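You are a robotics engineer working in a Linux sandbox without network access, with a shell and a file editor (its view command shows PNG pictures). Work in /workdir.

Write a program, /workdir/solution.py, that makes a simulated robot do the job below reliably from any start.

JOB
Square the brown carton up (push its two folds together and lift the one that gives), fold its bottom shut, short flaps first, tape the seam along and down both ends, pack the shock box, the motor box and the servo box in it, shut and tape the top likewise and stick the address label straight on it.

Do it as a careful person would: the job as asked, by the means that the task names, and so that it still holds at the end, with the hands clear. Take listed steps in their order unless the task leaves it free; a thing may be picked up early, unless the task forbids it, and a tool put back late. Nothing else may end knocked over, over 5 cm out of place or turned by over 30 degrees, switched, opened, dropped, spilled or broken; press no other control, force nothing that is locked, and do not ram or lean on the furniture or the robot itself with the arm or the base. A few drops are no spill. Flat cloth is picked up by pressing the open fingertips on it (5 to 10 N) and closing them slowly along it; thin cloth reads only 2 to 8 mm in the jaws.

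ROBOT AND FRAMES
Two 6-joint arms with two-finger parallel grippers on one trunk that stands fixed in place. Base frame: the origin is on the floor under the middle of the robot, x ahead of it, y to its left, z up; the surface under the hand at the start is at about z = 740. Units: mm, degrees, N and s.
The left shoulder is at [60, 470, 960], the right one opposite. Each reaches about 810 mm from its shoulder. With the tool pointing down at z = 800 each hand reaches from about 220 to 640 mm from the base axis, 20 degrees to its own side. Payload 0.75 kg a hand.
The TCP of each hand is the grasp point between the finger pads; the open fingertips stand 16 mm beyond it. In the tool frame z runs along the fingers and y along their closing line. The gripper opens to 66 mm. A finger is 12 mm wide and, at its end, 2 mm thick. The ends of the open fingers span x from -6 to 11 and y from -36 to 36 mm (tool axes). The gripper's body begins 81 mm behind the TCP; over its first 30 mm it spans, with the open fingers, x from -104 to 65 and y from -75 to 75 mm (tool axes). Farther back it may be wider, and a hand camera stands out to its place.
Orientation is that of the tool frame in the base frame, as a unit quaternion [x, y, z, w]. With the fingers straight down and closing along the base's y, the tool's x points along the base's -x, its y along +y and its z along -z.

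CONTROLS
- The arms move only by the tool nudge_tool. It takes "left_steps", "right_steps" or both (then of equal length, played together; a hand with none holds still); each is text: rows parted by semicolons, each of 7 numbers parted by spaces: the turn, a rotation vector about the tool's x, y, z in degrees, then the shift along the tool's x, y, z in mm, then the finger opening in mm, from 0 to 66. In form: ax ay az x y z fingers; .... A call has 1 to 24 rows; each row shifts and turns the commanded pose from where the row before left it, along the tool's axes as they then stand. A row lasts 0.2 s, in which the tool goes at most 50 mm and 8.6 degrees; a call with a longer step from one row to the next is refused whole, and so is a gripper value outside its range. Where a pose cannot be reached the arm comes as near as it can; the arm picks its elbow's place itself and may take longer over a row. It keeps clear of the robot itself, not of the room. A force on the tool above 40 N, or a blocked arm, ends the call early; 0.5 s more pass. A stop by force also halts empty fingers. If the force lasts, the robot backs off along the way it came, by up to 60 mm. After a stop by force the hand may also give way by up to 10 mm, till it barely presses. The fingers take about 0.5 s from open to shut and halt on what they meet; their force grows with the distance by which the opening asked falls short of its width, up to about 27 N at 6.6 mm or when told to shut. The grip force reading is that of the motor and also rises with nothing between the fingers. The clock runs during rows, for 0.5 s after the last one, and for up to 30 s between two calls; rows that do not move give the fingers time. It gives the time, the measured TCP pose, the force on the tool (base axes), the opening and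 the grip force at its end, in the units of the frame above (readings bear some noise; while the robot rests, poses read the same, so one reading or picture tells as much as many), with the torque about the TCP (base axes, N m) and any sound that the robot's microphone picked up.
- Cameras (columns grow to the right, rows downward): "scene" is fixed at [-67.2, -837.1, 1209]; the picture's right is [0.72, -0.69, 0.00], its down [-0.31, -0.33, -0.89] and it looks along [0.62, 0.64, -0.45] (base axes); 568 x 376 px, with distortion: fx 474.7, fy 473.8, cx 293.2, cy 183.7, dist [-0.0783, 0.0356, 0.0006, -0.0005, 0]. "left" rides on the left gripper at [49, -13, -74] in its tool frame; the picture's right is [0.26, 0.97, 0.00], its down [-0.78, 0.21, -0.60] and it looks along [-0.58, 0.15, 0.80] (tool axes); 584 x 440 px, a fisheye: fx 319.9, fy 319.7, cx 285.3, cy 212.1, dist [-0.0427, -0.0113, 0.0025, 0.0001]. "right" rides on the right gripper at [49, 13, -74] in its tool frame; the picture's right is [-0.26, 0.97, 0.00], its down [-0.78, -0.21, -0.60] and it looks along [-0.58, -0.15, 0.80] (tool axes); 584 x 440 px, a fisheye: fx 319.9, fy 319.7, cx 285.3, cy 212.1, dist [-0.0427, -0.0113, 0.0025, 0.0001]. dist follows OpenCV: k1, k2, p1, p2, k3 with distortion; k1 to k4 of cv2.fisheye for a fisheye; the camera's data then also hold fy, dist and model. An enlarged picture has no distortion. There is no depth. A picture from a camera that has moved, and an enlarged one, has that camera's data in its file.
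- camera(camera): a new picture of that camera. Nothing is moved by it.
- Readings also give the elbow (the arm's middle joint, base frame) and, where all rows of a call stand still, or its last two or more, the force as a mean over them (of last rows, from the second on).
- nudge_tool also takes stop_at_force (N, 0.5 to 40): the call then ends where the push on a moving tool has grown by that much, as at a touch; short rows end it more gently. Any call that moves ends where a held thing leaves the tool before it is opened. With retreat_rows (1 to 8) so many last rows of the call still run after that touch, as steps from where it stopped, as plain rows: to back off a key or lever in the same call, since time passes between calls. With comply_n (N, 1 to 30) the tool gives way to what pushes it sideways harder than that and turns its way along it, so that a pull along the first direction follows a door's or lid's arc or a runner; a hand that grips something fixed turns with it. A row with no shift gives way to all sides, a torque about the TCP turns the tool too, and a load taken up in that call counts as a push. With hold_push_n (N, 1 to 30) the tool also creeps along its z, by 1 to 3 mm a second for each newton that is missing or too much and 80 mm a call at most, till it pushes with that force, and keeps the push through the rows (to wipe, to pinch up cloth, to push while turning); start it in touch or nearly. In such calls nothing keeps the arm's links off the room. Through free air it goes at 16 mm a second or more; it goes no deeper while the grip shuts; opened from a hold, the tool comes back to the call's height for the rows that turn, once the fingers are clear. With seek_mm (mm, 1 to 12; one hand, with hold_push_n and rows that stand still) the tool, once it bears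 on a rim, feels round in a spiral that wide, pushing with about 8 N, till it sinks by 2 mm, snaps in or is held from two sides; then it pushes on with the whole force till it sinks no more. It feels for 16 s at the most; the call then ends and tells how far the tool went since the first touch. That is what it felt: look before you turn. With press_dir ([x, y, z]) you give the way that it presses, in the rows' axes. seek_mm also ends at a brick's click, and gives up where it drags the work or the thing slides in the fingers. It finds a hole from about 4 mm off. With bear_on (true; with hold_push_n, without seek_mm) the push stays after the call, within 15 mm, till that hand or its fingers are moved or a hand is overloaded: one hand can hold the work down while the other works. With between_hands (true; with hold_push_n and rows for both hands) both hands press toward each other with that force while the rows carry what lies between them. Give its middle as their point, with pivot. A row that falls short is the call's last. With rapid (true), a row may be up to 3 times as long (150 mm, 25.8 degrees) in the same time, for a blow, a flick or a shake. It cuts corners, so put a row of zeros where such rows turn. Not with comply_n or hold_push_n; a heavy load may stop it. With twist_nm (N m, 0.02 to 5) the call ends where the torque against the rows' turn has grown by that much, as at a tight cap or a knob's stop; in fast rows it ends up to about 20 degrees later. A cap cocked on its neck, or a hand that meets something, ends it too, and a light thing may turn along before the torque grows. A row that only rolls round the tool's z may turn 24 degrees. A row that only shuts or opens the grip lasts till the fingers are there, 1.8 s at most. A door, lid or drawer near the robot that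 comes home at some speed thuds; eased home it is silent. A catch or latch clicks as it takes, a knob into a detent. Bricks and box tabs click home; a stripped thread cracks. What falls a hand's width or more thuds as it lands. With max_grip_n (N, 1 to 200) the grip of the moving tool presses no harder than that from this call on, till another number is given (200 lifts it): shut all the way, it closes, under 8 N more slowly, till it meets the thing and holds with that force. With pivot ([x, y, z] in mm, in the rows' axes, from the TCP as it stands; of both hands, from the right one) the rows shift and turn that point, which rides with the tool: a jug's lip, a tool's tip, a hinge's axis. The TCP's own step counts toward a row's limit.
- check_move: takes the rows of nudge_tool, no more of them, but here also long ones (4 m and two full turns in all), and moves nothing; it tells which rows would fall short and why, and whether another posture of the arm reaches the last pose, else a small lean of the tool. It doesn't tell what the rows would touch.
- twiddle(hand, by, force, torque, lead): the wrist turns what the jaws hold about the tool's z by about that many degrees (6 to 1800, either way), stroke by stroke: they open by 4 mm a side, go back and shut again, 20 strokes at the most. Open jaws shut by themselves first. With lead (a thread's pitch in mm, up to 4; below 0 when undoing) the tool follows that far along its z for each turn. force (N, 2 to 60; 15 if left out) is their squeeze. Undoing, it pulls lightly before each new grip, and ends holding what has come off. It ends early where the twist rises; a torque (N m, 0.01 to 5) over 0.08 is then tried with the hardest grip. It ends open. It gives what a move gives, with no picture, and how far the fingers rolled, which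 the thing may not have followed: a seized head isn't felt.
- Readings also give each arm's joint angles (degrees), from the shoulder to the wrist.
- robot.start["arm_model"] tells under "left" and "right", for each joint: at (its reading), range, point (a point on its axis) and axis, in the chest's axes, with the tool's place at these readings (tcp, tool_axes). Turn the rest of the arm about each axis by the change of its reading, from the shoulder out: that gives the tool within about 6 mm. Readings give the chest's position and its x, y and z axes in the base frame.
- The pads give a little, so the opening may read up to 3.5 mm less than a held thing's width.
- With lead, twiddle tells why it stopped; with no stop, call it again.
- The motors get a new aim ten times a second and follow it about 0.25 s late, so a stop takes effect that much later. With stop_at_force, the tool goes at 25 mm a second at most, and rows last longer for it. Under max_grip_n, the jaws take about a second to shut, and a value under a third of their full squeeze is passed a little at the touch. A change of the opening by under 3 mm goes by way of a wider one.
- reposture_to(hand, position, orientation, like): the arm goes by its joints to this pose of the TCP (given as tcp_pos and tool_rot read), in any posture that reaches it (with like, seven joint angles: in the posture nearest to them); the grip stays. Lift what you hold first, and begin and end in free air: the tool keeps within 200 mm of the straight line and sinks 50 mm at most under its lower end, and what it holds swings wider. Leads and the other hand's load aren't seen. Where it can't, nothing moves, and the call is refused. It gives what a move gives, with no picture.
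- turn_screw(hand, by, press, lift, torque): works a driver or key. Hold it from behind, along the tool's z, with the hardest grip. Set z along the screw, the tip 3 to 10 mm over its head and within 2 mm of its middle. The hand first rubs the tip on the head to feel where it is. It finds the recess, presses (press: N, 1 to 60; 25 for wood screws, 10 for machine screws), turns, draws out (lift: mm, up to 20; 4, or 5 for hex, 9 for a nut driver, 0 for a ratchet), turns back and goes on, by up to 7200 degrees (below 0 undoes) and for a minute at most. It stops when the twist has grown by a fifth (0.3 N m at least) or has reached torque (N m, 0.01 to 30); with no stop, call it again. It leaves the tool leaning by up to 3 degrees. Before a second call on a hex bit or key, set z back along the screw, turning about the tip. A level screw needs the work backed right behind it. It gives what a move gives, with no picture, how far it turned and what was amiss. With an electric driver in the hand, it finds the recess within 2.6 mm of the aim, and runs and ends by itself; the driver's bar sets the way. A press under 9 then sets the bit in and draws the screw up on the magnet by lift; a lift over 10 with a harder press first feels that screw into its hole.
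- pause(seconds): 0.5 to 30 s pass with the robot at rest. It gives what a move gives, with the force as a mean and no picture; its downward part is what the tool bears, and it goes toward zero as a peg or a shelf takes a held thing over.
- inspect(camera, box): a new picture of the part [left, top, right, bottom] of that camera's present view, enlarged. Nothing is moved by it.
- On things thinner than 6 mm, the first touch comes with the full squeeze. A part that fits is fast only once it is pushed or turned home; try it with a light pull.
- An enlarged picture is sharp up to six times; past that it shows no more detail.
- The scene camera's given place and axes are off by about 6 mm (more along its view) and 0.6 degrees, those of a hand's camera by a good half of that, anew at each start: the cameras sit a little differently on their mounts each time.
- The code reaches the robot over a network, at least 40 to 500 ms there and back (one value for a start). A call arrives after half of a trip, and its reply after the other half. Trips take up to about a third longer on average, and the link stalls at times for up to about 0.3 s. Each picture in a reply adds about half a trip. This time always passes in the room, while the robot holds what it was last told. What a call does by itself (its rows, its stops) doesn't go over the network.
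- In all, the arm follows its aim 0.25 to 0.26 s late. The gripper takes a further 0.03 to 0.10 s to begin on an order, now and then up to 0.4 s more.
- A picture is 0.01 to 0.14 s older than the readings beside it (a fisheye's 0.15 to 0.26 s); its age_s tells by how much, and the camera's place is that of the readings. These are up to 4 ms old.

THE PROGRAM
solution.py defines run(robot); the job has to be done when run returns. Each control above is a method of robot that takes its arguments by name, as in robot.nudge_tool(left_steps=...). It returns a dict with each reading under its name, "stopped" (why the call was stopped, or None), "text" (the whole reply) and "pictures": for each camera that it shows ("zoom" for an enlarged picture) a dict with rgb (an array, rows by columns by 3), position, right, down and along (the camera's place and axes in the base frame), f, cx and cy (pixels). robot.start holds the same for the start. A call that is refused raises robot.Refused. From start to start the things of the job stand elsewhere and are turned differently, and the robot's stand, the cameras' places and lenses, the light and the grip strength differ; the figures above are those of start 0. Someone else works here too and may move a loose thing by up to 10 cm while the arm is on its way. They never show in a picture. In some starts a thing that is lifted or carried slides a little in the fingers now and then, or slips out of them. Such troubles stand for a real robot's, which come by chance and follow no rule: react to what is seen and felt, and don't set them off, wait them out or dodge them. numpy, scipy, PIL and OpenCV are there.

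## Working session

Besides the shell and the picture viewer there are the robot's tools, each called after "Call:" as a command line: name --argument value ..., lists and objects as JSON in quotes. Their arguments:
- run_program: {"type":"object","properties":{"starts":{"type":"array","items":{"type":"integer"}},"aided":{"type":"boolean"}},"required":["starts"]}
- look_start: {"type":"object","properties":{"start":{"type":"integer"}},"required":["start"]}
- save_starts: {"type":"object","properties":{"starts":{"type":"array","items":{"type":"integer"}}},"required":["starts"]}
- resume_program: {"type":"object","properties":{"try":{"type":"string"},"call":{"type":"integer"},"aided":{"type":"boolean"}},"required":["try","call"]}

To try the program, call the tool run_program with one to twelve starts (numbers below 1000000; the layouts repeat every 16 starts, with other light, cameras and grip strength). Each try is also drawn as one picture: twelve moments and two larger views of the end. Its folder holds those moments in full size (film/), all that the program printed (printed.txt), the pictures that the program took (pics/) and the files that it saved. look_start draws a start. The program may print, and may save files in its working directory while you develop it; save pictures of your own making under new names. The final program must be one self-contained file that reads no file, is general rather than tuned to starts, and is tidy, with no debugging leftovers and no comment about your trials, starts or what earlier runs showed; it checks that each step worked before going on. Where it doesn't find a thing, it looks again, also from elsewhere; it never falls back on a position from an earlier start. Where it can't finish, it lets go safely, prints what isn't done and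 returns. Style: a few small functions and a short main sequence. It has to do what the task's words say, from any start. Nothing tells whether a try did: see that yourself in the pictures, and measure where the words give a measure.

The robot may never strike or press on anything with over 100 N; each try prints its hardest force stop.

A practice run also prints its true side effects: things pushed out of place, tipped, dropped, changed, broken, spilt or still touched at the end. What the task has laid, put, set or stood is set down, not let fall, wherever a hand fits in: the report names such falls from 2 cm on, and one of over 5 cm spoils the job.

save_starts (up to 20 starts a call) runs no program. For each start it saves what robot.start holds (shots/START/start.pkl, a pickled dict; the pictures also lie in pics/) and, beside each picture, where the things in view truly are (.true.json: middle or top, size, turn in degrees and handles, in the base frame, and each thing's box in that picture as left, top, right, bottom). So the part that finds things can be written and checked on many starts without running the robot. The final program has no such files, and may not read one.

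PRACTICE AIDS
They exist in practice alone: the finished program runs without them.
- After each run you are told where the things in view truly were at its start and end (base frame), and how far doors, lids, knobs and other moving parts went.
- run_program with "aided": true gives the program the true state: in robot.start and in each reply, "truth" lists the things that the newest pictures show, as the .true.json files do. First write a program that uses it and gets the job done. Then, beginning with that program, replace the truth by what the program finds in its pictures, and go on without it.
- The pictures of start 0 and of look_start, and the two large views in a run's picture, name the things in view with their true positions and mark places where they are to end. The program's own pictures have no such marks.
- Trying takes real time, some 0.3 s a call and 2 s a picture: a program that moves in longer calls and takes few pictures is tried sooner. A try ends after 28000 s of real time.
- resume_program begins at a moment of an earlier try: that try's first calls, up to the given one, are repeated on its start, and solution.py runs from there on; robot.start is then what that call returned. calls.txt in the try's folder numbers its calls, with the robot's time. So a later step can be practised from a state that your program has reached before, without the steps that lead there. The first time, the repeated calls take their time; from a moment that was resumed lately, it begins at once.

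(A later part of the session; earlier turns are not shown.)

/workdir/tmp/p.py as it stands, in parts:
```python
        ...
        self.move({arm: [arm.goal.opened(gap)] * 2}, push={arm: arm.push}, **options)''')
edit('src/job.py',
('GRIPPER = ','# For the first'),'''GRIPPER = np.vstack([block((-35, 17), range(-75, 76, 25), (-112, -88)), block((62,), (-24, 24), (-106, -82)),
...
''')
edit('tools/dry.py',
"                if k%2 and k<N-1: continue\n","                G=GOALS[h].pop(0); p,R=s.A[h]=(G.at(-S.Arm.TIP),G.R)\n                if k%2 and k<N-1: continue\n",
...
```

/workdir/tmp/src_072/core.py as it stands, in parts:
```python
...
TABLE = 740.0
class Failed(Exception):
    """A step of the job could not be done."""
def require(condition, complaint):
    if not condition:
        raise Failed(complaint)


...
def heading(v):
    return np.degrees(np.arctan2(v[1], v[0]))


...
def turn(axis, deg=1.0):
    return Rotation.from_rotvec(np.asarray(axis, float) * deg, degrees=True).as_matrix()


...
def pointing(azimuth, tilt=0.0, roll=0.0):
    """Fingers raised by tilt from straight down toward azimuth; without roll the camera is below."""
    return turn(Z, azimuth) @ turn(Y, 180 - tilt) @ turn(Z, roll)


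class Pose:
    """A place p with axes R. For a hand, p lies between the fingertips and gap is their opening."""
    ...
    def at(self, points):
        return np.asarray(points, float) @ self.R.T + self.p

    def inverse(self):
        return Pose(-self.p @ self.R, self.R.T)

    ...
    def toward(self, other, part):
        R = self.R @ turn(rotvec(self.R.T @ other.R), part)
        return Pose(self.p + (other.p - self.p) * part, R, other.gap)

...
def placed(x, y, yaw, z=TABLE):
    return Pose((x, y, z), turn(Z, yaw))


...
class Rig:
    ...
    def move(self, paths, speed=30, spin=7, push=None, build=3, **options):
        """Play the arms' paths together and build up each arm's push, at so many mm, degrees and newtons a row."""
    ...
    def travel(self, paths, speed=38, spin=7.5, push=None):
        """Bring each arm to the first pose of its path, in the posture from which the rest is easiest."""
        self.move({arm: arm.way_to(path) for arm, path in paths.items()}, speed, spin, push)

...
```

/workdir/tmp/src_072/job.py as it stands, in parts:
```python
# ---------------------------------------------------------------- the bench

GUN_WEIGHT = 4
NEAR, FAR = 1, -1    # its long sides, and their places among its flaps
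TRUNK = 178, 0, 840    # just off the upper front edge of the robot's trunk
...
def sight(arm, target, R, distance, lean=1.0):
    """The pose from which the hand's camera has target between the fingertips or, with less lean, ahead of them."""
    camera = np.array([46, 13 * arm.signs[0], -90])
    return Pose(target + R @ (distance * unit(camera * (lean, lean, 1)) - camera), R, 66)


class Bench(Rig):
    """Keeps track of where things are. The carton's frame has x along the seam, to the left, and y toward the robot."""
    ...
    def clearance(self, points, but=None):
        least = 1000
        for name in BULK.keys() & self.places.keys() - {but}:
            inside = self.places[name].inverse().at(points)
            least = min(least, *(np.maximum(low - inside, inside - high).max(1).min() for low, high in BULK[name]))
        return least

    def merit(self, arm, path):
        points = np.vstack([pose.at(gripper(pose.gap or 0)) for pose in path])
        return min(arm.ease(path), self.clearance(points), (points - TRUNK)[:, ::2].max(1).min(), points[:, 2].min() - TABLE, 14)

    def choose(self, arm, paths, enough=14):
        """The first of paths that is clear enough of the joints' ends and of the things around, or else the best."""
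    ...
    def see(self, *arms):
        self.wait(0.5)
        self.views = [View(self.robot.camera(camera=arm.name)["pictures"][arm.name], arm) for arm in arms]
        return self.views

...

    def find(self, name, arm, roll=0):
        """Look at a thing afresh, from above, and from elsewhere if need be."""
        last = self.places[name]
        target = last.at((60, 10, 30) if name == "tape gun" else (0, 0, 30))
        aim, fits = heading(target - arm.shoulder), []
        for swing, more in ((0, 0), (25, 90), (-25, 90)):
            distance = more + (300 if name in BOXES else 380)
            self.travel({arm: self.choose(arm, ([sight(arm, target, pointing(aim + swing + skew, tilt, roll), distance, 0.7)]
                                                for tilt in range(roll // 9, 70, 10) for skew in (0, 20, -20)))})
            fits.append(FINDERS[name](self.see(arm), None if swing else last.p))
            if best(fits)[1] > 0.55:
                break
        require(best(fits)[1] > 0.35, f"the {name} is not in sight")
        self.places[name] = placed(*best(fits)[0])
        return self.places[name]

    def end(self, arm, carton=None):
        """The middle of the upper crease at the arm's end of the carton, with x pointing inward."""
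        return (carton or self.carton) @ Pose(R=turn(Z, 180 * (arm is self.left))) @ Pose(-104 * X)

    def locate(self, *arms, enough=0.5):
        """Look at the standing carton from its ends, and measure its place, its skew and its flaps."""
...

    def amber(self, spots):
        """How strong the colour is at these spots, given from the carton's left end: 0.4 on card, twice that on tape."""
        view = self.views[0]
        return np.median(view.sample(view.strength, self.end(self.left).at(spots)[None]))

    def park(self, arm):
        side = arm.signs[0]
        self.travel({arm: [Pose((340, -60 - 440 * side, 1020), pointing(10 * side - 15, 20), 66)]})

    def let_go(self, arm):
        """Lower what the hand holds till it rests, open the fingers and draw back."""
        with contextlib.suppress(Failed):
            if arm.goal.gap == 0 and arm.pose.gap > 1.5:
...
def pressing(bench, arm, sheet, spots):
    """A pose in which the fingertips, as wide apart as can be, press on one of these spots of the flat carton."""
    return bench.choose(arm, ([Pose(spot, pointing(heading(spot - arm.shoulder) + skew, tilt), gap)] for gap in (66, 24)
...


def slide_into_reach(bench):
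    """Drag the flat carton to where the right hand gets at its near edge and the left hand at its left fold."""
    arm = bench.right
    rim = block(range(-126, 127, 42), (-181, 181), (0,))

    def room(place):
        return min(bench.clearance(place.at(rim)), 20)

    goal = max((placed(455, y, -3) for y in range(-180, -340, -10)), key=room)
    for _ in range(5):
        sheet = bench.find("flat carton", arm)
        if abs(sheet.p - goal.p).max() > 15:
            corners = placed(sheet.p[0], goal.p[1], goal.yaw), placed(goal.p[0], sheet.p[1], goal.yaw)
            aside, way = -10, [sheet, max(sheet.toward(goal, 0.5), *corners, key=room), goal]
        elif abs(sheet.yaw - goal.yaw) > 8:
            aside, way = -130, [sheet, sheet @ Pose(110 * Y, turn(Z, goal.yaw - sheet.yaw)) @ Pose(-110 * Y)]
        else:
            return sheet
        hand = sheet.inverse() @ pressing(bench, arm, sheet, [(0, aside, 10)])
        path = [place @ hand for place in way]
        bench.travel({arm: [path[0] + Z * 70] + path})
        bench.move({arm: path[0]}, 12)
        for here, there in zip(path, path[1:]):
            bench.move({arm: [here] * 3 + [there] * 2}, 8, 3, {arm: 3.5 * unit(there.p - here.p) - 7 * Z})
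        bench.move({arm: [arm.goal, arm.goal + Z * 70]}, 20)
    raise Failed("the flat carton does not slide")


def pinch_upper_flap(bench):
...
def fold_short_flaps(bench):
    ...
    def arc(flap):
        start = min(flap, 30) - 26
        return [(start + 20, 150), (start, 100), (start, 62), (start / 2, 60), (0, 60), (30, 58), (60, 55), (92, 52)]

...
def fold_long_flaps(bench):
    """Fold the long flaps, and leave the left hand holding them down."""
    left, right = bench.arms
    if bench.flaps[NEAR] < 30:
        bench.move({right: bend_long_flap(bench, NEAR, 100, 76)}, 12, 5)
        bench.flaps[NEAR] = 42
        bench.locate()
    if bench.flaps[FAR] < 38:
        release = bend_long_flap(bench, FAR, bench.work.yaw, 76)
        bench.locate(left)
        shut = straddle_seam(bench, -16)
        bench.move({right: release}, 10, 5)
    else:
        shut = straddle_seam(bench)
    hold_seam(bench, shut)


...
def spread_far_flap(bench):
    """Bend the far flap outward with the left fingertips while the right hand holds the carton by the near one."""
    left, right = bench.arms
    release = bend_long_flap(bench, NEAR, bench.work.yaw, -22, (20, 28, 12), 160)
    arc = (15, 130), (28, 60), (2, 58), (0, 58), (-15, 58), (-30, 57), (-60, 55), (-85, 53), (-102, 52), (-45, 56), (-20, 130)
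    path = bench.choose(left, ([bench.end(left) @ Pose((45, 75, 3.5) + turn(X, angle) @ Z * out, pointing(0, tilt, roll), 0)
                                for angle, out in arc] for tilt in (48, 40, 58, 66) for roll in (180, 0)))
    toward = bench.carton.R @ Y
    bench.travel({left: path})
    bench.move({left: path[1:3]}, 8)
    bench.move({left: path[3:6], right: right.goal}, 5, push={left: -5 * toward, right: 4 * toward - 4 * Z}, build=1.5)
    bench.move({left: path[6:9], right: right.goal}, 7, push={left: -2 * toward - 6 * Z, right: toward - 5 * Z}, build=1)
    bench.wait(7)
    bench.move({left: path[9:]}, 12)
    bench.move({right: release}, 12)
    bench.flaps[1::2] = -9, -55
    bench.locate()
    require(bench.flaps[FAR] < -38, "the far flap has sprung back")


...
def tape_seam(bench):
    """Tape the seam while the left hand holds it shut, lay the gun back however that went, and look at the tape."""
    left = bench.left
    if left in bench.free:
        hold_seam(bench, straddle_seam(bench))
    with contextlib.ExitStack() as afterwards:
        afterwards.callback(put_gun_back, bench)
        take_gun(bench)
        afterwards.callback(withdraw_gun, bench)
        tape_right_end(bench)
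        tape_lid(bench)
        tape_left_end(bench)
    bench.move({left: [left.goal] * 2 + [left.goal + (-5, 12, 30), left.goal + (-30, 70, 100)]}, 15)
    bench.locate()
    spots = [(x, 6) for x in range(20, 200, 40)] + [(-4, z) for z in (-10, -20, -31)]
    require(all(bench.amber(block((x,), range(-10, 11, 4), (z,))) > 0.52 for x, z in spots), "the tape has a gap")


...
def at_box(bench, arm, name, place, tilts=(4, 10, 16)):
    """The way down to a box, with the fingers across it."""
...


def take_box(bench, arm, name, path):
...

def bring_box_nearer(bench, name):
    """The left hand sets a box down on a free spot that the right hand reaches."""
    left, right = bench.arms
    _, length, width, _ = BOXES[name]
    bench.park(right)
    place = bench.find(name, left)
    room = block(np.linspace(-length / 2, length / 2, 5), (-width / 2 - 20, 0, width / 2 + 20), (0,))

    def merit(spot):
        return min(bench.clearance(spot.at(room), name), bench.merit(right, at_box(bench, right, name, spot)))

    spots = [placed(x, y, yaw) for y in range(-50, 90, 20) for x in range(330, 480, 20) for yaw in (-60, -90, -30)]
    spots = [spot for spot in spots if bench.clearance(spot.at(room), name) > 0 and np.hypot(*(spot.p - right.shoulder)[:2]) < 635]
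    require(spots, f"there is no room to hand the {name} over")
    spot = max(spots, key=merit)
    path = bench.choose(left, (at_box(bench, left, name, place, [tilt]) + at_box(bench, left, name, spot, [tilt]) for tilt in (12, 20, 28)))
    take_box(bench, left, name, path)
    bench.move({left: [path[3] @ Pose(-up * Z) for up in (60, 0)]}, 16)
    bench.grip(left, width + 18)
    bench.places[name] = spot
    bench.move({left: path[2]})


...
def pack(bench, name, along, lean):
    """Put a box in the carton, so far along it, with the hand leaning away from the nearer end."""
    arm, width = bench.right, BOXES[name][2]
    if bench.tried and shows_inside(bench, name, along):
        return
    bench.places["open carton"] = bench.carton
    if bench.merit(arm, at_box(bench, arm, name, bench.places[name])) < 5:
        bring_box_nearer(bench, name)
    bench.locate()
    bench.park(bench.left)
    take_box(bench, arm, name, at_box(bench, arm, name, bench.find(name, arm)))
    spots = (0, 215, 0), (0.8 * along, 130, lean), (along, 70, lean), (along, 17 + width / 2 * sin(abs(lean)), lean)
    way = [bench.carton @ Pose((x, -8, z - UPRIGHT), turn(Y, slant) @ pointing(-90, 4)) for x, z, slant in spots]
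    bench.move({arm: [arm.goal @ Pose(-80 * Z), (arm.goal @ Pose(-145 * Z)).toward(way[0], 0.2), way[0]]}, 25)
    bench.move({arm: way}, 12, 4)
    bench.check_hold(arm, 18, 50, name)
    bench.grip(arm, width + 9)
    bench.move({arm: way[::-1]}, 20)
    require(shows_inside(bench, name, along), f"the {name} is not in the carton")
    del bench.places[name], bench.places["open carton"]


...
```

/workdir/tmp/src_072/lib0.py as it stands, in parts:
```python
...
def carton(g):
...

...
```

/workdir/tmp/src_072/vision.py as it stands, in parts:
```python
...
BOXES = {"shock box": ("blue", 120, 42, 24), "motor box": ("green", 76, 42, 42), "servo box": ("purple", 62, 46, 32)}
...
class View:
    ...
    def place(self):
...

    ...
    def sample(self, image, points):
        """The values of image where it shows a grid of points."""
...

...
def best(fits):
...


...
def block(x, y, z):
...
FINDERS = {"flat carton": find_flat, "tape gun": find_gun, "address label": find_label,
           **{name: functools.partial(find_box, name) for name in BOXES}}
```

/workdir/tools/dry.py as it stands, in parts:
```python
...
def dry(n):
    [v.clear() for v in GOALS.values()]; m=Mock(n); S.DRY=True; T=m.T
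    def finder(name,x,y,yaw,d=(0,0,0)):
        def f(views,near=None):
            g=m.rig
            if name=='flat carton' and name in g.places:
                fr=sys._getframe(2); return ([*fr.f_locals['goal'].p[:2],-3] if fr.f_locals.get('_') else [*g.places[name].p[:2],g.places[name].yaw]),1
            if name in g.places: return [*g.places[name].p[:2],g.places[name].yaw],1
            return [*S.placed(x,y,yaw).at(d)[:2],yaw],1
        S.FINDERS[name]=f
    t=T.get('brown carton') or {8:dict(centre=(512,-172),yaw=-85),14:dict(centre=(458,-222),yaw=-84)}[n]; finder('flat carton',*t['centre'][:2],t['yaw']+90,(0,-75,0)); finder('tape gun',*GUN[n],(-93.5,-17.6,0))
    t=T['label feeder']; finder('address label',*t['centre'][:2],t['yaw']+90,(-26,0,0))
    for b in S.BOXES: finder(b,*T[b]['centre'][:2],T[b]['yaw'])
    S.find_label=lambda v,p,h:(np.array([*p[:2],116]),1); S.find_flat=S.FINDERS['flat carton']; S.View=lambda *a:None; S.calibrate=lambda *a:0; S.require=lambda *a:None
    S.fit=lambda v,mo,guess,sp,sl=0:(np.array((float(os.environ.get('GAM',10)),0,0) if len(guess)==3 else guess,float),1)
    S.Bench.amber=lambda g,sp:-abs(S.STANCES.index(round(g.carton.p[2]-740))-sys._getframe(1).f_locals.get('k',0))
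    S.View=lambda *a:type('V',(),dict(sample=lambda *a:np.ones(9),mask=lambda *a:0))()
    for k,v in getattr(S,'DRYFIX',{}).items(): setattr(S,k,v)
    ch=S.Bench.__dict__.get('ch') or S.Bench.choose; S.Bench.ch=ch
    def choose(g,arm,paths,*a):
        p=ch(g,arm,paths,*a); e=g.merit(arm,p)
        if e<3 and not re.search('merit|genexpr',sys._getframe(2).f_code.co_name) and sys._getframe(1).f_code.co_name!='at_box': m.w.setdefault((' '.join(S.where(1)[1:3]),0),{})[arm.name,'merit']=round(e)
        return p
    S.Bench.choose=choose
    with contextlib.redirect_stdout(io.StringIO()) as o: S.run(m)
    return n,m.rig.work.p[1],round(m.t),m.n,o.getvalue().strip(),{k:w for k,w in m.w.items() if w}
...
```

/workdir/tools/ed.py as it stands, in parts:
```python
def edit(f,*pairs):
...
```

```bash
cd /workdir; python3 tools/v.py 71:3207 m 39 75 | cut -c1-150;  python3 tools/v.py 71:3207 cr 39 72 3
```

```text
40 76s travel:291 slide_into_r:763 R[ 519 -336 820] e[-0.2 -1.1 -0.5] a0 g66.1 f[0 0 1]
41 77s slide_into_r:764 R[ 519 -336 750] e[ 0.8 -0.6 2.1] a0 g66.0 f[ 0 -1 5]
42 82s slide_into_r:766 R[ 511 -310 750] e[1.6 0.1 2.2] a2 g66.1 f[-1 -5 12]
43 85s slide_into_r:766 R[ 454 -310 750] e[1.4 0.5 2.2] a0 g66.1 f[9 1 6]
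44 86s slide_into_r:767 R[ 454 -310 820] e[-0. -0.1 -3.7] a0 g66.1 f[ 0 1 -4]
45 89s travel:291 find:671 R[ 427 -332 1036] e[-1. -0.9 -1.9] a0 g66.1 f[ 1 1 -4]
48 92s travel:291 slide_into_r:763 R[ 478 -313 820] e[ 1.3 -0.9 0.9] a0 g66.1 f[1 0 3]
49 94s slide_into_r:764 R[ 478 -313 750] e[ 1.7 -0.3 2.3] a0 g66.0 f[-1 0 7]
50 98s slide_into_r:766 R[ 470 -310 750] e[-6.6 8.7 2.3] a2 g65.7 f[-2 0 10]
51 100s slide_into_r:766 R[ 454 -310 750] e[-0.6 4.8 2.1] a1 g65.7 f[8 4 7]
52 102s slide_into_r:767 R[ 454 -310 820] e[-1.9 1.4 -2.3] a0 g66.0 f[ 0 0 -4]
53 104s travel:291 find:671 R[ 386 -315 1036] e[-0.2 -0.1 -2.5] a0 g66.0 f[ 0 0 -3]
56 107s travel:291 slide_into_r:763 R[ 562 -394 820] e[-2. -2.1 -1.7] a0 g66.0 f[-7 -1 1]
57 109s slide_into_r:764 R[ 562 -394 750] e[ 0.5 -1.2 0.7] a0 g66.0 f[1 0 3]
58 115s slide_into_r:766 R[ 408 -454 750] e[-1.5 2.3 0.2] a0 g66.0 f[6 4 3]
59 116s slide_into_r:766 R[ 378 -465 750] e[-0.7 2.4 0.3] a1 g66.1 f[8 3 3]
60 118s slide_into_r:767 R[ 378 -465 820] e[-0.2 -0. -0.8] a0 g65.9 f[-1 0 -4]
61 120s travel:291 find:671 R[ 385 -312 1036] e[-0.1 0.3 -1.2] a0 g65.9 f[ 1 1 -3]
64 124s travel:291 slide_into_r:763 R[ 338 -376 820] e[1.2 1.8 0.7] a0 g65.9 f[0 1 3]
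65 125s slide_into_r:764 R[ 338 -376 750] e[2.1 1.4 2.2] a0 g65.9 f[-1 0 10]
66 131s slide_into_r:766 R[ 330 -323 750] e[ 4.1 -0.4 2.1] a2 g65.9 f[-1 -7 18]
67 132s slide_into_r:766 R[ 328 -310 750] e[ 4.6 -1.1 2.4] a2 g65.9 f[-1 -9 18]
68 137s slide_into_r:766 R[ 454 -310 750] e[1.5 1.6 2.1] a0 g65.9 f[-10 -1 13]
69 139s slide_into_r:767 R[ 454 -310 820] e[ 0.8 -0.1 -1.8] a0 g65.9 f[ 0 0 -3]
70 142s travel:291 find:671 R[ 244 -379 1036] e[0.8 1.6 2.1] a0 g65.9 f[4 2 1]
73 145s travel:291 slide_into_r:763 R[ 489 -421 820] e[0.1 0.5 0.2] a0 g65.9 f[-5 0 0]
74 147s slide_into_r:764 R[ 489 -421 750] e[2.3 0.5 1.3] a0 g65.9 f[1 0 3]
75 151s slide_into_r:766 R[ 403 -432 750] e[-2.4 0.7 -0.2] a1 g65.9 f[7 1 2]
5 pictures
```

View /workdir/tmp/m.jpg

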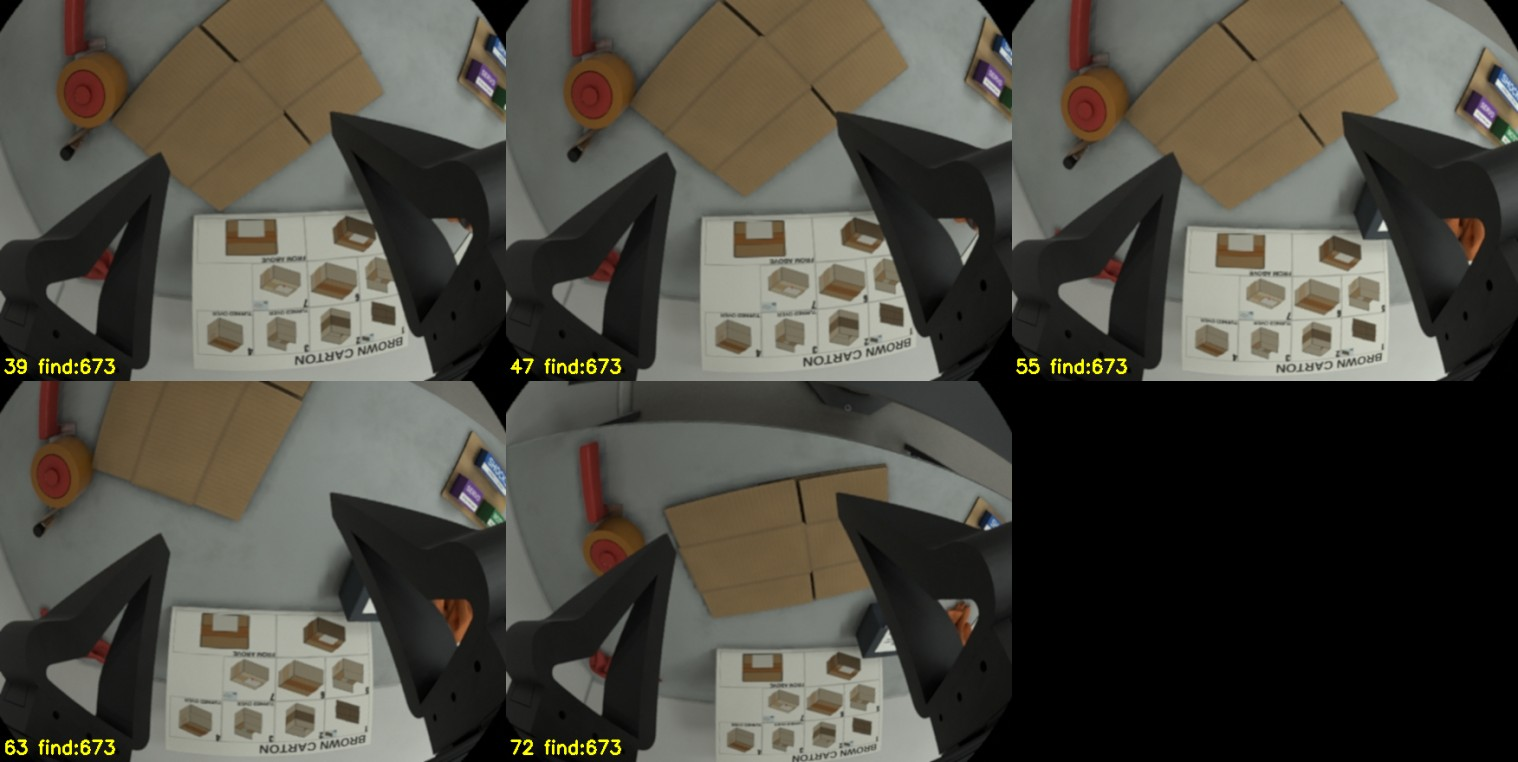

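```bash
cd /workdir; cat > tmp/e.py <<'E'
import sys; sys.path.insert(0,'tools')
from ed import edit
edit('src/job.py',
('    def find(self, name, arm, roll=0):','    def end(self, arm'),
'''    def find(self, name, arm, roll=0):
        """Look at a thing afresh, from above, and from elsewhere if need be."""
        last, fits = self.places[name], []
        for swing, more, near in ((0, 0, last.p), (25, 90, last.p), (-25, 90, None)):
            target = last.at((60, 10, 30) if name == "tape gun" else (0, 0, 30))
            aim, distance = heading(target - arm.shoulder) + swing, more + (300 if name in BOXES else 380)
            self.travel({arm: self.choose(arm, ([sight(arm, target, pointing(aim + skew, tilt, roll), distance, 0.7)]
                                                for tilt in range(roll // 9, 70, 10) for skew in (0, 20, -20)))})
            fits.append(FINDERS[name](self.see(arm), near))
            numbers, quality = best(fits)
            if quality > (0.35 if swing else 0.55):
                self.places[name] = placed(*numbers)
                return self.places[name]
        raise Failed(f"the {name} is not in sight")

''',
('    def amber(self, spots):','    def park('),
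'''    def amber(self, spots):
        """How strong the colour is at these spots, given from the carton's left end: 0.4 on card, twice that on tape."""
        view = self.views[0]
        return np.median(view.sample(view.strength, self.end(self.left).at(spots)[None]))

    def shows_tape(self, view, x, z):
        """Whether the carton's middle line, so far from the end in view and so high, differs from the card beside it."""
        middle, sides = (np.median(view.sample(view.rgb, self.end(view.arm).at(block((x,), y, (z - 2, z, z + 2)))[None])[0], 0)
                         for y in ((-8, -4, 0, 4, 8), (-55, -45, 45, 55)))
        return abs(np.log((middle + 4) / (sides + 4))).max() > 0.09

''',
('def slide_into_reach(bench):','        hand = sheet.inverse() @ pressing('),
'''def slide_into_reach(bench):
    """Drag the flat carton to where the right hand gets at its near edge and the left hand at its left fold."""
    arm = bench.right
    rim = np.vstack([block(range(-126, 127, 42), (-181, 181), (0,)), block((-126, 126), (-135, 135), (0,))])

    def room(*places):
        points = np.vstack([place.at(rim) for place in places])
        return min(bench.clearance(points), 270 - abs(points[:, 0] - 430).max(), 20)

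    def swung(place, aside):
        """Dragged at one side, it turns about a point toward the other."""
        pivot = Pose(-0.85 * aside * Y)
        return [place @ pivot @ Pose(R=turn(Z, (goal.yaw - place.yaw) * part)) @ pivot.inverse() for part in (0, 0.5, 1)]

    goal = max((placed(455, y, -3) for y in range(-180, -340, -10)), key=room)
    for _ in range(7):
        sheet = bench.find("flat carton", arm)
        arrived = abs(sheet.p - goal.p).max() < 15
        if abs(sheet.yaw - goal.yaw) > (8 if arrived else 25):
            (shift, aside), _ = best(((shift, aside), min(room(*swung(sheet + shift, aside)), 5) - np.linalg.norm(shift) / 10)
                                     for shift in block(range(-90, 91, 30), range(-90, 91, 30), (0,)) for aside in (-130, 130))
            aside, way = (-10, [sheet, sheet + shift]) if shift.any() else (aside, swung(sheet, aside))
        elif not arrived:
            corners = placed(sheet.p[0], goal.p[1], goal.yaw), placed(goal.p[0], sheet.p[1], goal.yaw)
            aside, way = -10, [sheet, max(sheet.toward(goal, 0.5), *corners, key=room), goal]
        else:
            return sheet
''',
'''        start = min(flap, 30) - 26
''','''        start = min(flap, 30 if carton.p[2] > TABLE + ON_ITS_SIDE else -46) - 26
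''',
'''    arc = (15, 130), (28, 60), (2, 58)''','''    bench.locate(left)
    arc = (20, 130), (35, 65), (2, 58)''',
'bench.flaps[1::2] = -9, -55','bench.flaps[1::2] = -9, -28',
('    spots = [(x, 6) for x in range(20, 200, 40)]','\n\n\n# ------'),
'''    spots = [(bench.views[0], x, 6) for x in range(20, 200, 40)] + [(view, -4, z) for view in bench.views for z in (-10, -20, -31)]
    require(all(bench.shows_tape(*spot) for spot in spots), "the tape has a gap")''',
'''    take_box(bench, arm, name, at_box(bench, arm, name, bench.find(name, arm)))
''','''    take_box(bench, arm, name, at_box(bench, arm, name, bench.find(name, arm)))
    draw_clear(bench, arm, name)
''',
'def bring_box_nearer(bench, name):','''def draw_clear(bench, arm, name):
    """Move a box that has just been lifted out from under the carton's flaps, if it lies so near."""
    _, length, width, _ = BOXES[name]
    rim = bench.places[name].at(block(np.linspace(-length, length, 5) / 2, (-width / 2, width / 2), (100,)))
    shift, _ = best((shift, min(bench.clearance(rim + shift, name), bench.merit(arm, [arm.goal + shift]) + 8, 8) - np.linalg.norm(shift) / 10)
                    for shift in block(range(-60, 61, 20), range(-60, 61, 20), (0,)))
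    if shift.any():
        bench.move({arm: arm.goal + shift}, 10)


def bring_box_nearer(bench, name):''')
edit('tools/dry.py',"    S.View=lambda *a:type(","    S.find_seam=lambda *a:(0,1); S.Bench.shows_tape=lambda *a:1\n    S.View=lambda *a:type(",
"fr=sys._getframe(2); return ([*fr.f_locals['goal'].p[:2],-3] if fr.f_locals.get('_') else [*g.places[name].p[:2],g.places[name].yaw]),1",
"fr=sys._getframe(2); p=fr.f_locals['way'][-1] if 'way' in fr.f_locals else g.places[name]; n==7 and print(np.round(p.p[:2]),round(p.yaw),file=sys.stderr); return [*p.p[:2],p.yaw],1")
E
python3 tmp/e.py; python3 tools/mk.py :; time GAM=53 python3 tools/dry.py | cut -c1-200 | grep -v "^pack:"
```

```text
0:W-267,1190s,472  1:W-225,1187s,464  2:W-225,1199s,473  3:W-278,1156s,456  4:W-225,1209s,475  5:W-262,1175s,461  6:W-211,1201s,471  7:W-230,1239s,489  8:W-225,1203s,474  9:W-211,1203s,472  10:W-225,1
stick_label:1283 0 | L/merit=0:0 15:1;
bend_long_f:923 fold_long_f:953 841 | R/rail/gun=9:0;
fold_long_f:953 841 | R/rail/gun=9:0;
bend_long_f:923 fold_long_f:957 841 | R/rail/gun=9:5;
fold_long_f:960 841 | R/rail/gun=9:5;
pressing:752 pinch_upper_flap:797 0 | L/merit=15:0;
pinch_upper:807 square_up:829 None | L/finger/motor=15:1; L/LIMIT=[ 69 69 42 -39 30 53]@15;
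pinch_upper:808 square_up:829 None | L/LIMIT=[ 69 69 46 -38 31 53]@15; L/finger/motor=15:1;
pinch_upper:821 square_up:829 None | L/LIMIT=[ 69 69 45 -38 31 53]@15; L/finger/motor=15:1;
stick_label:1297 841 | L/LIMIT=[ 56 68 51 71 -37 33]@15;[ 517. -323.] 45
[ 457. -263.] 45
[ 373. -295.] -3
[ 455. -290.] -3

real	2m9.078s
user	4m16.342s
sys	0m0.190s
```

```bash
cd /workdir; cat > tmp/e.py <<'E'
import sys; sys.path.insert(0,'tools')
from ed import edit
edit('src/job.py',
'''        bench.move({arm: [arm.goal, arm.goal + Z * 70]}, 20)
''','''        bench.move({arm: [arm.goal, arm.goal + Z * 70]}, 20)
        bench.places["flat carton"] = way[-1]
''')
E
python3 tmp/e.py; python3 tools/mk.py :; GAM=53 python3 tools/dry.py 7 12 | cut -c1-200 | grep -v "^pack:"; cp -r src tmp/src_073
```

```text
7:W-230,1240s,489  12:W-261,1171s,461  
[ 517. -323.] 45
[ 457. -263.] 45
[ 373. -295.] -3
[ 455. -290.] -3
```

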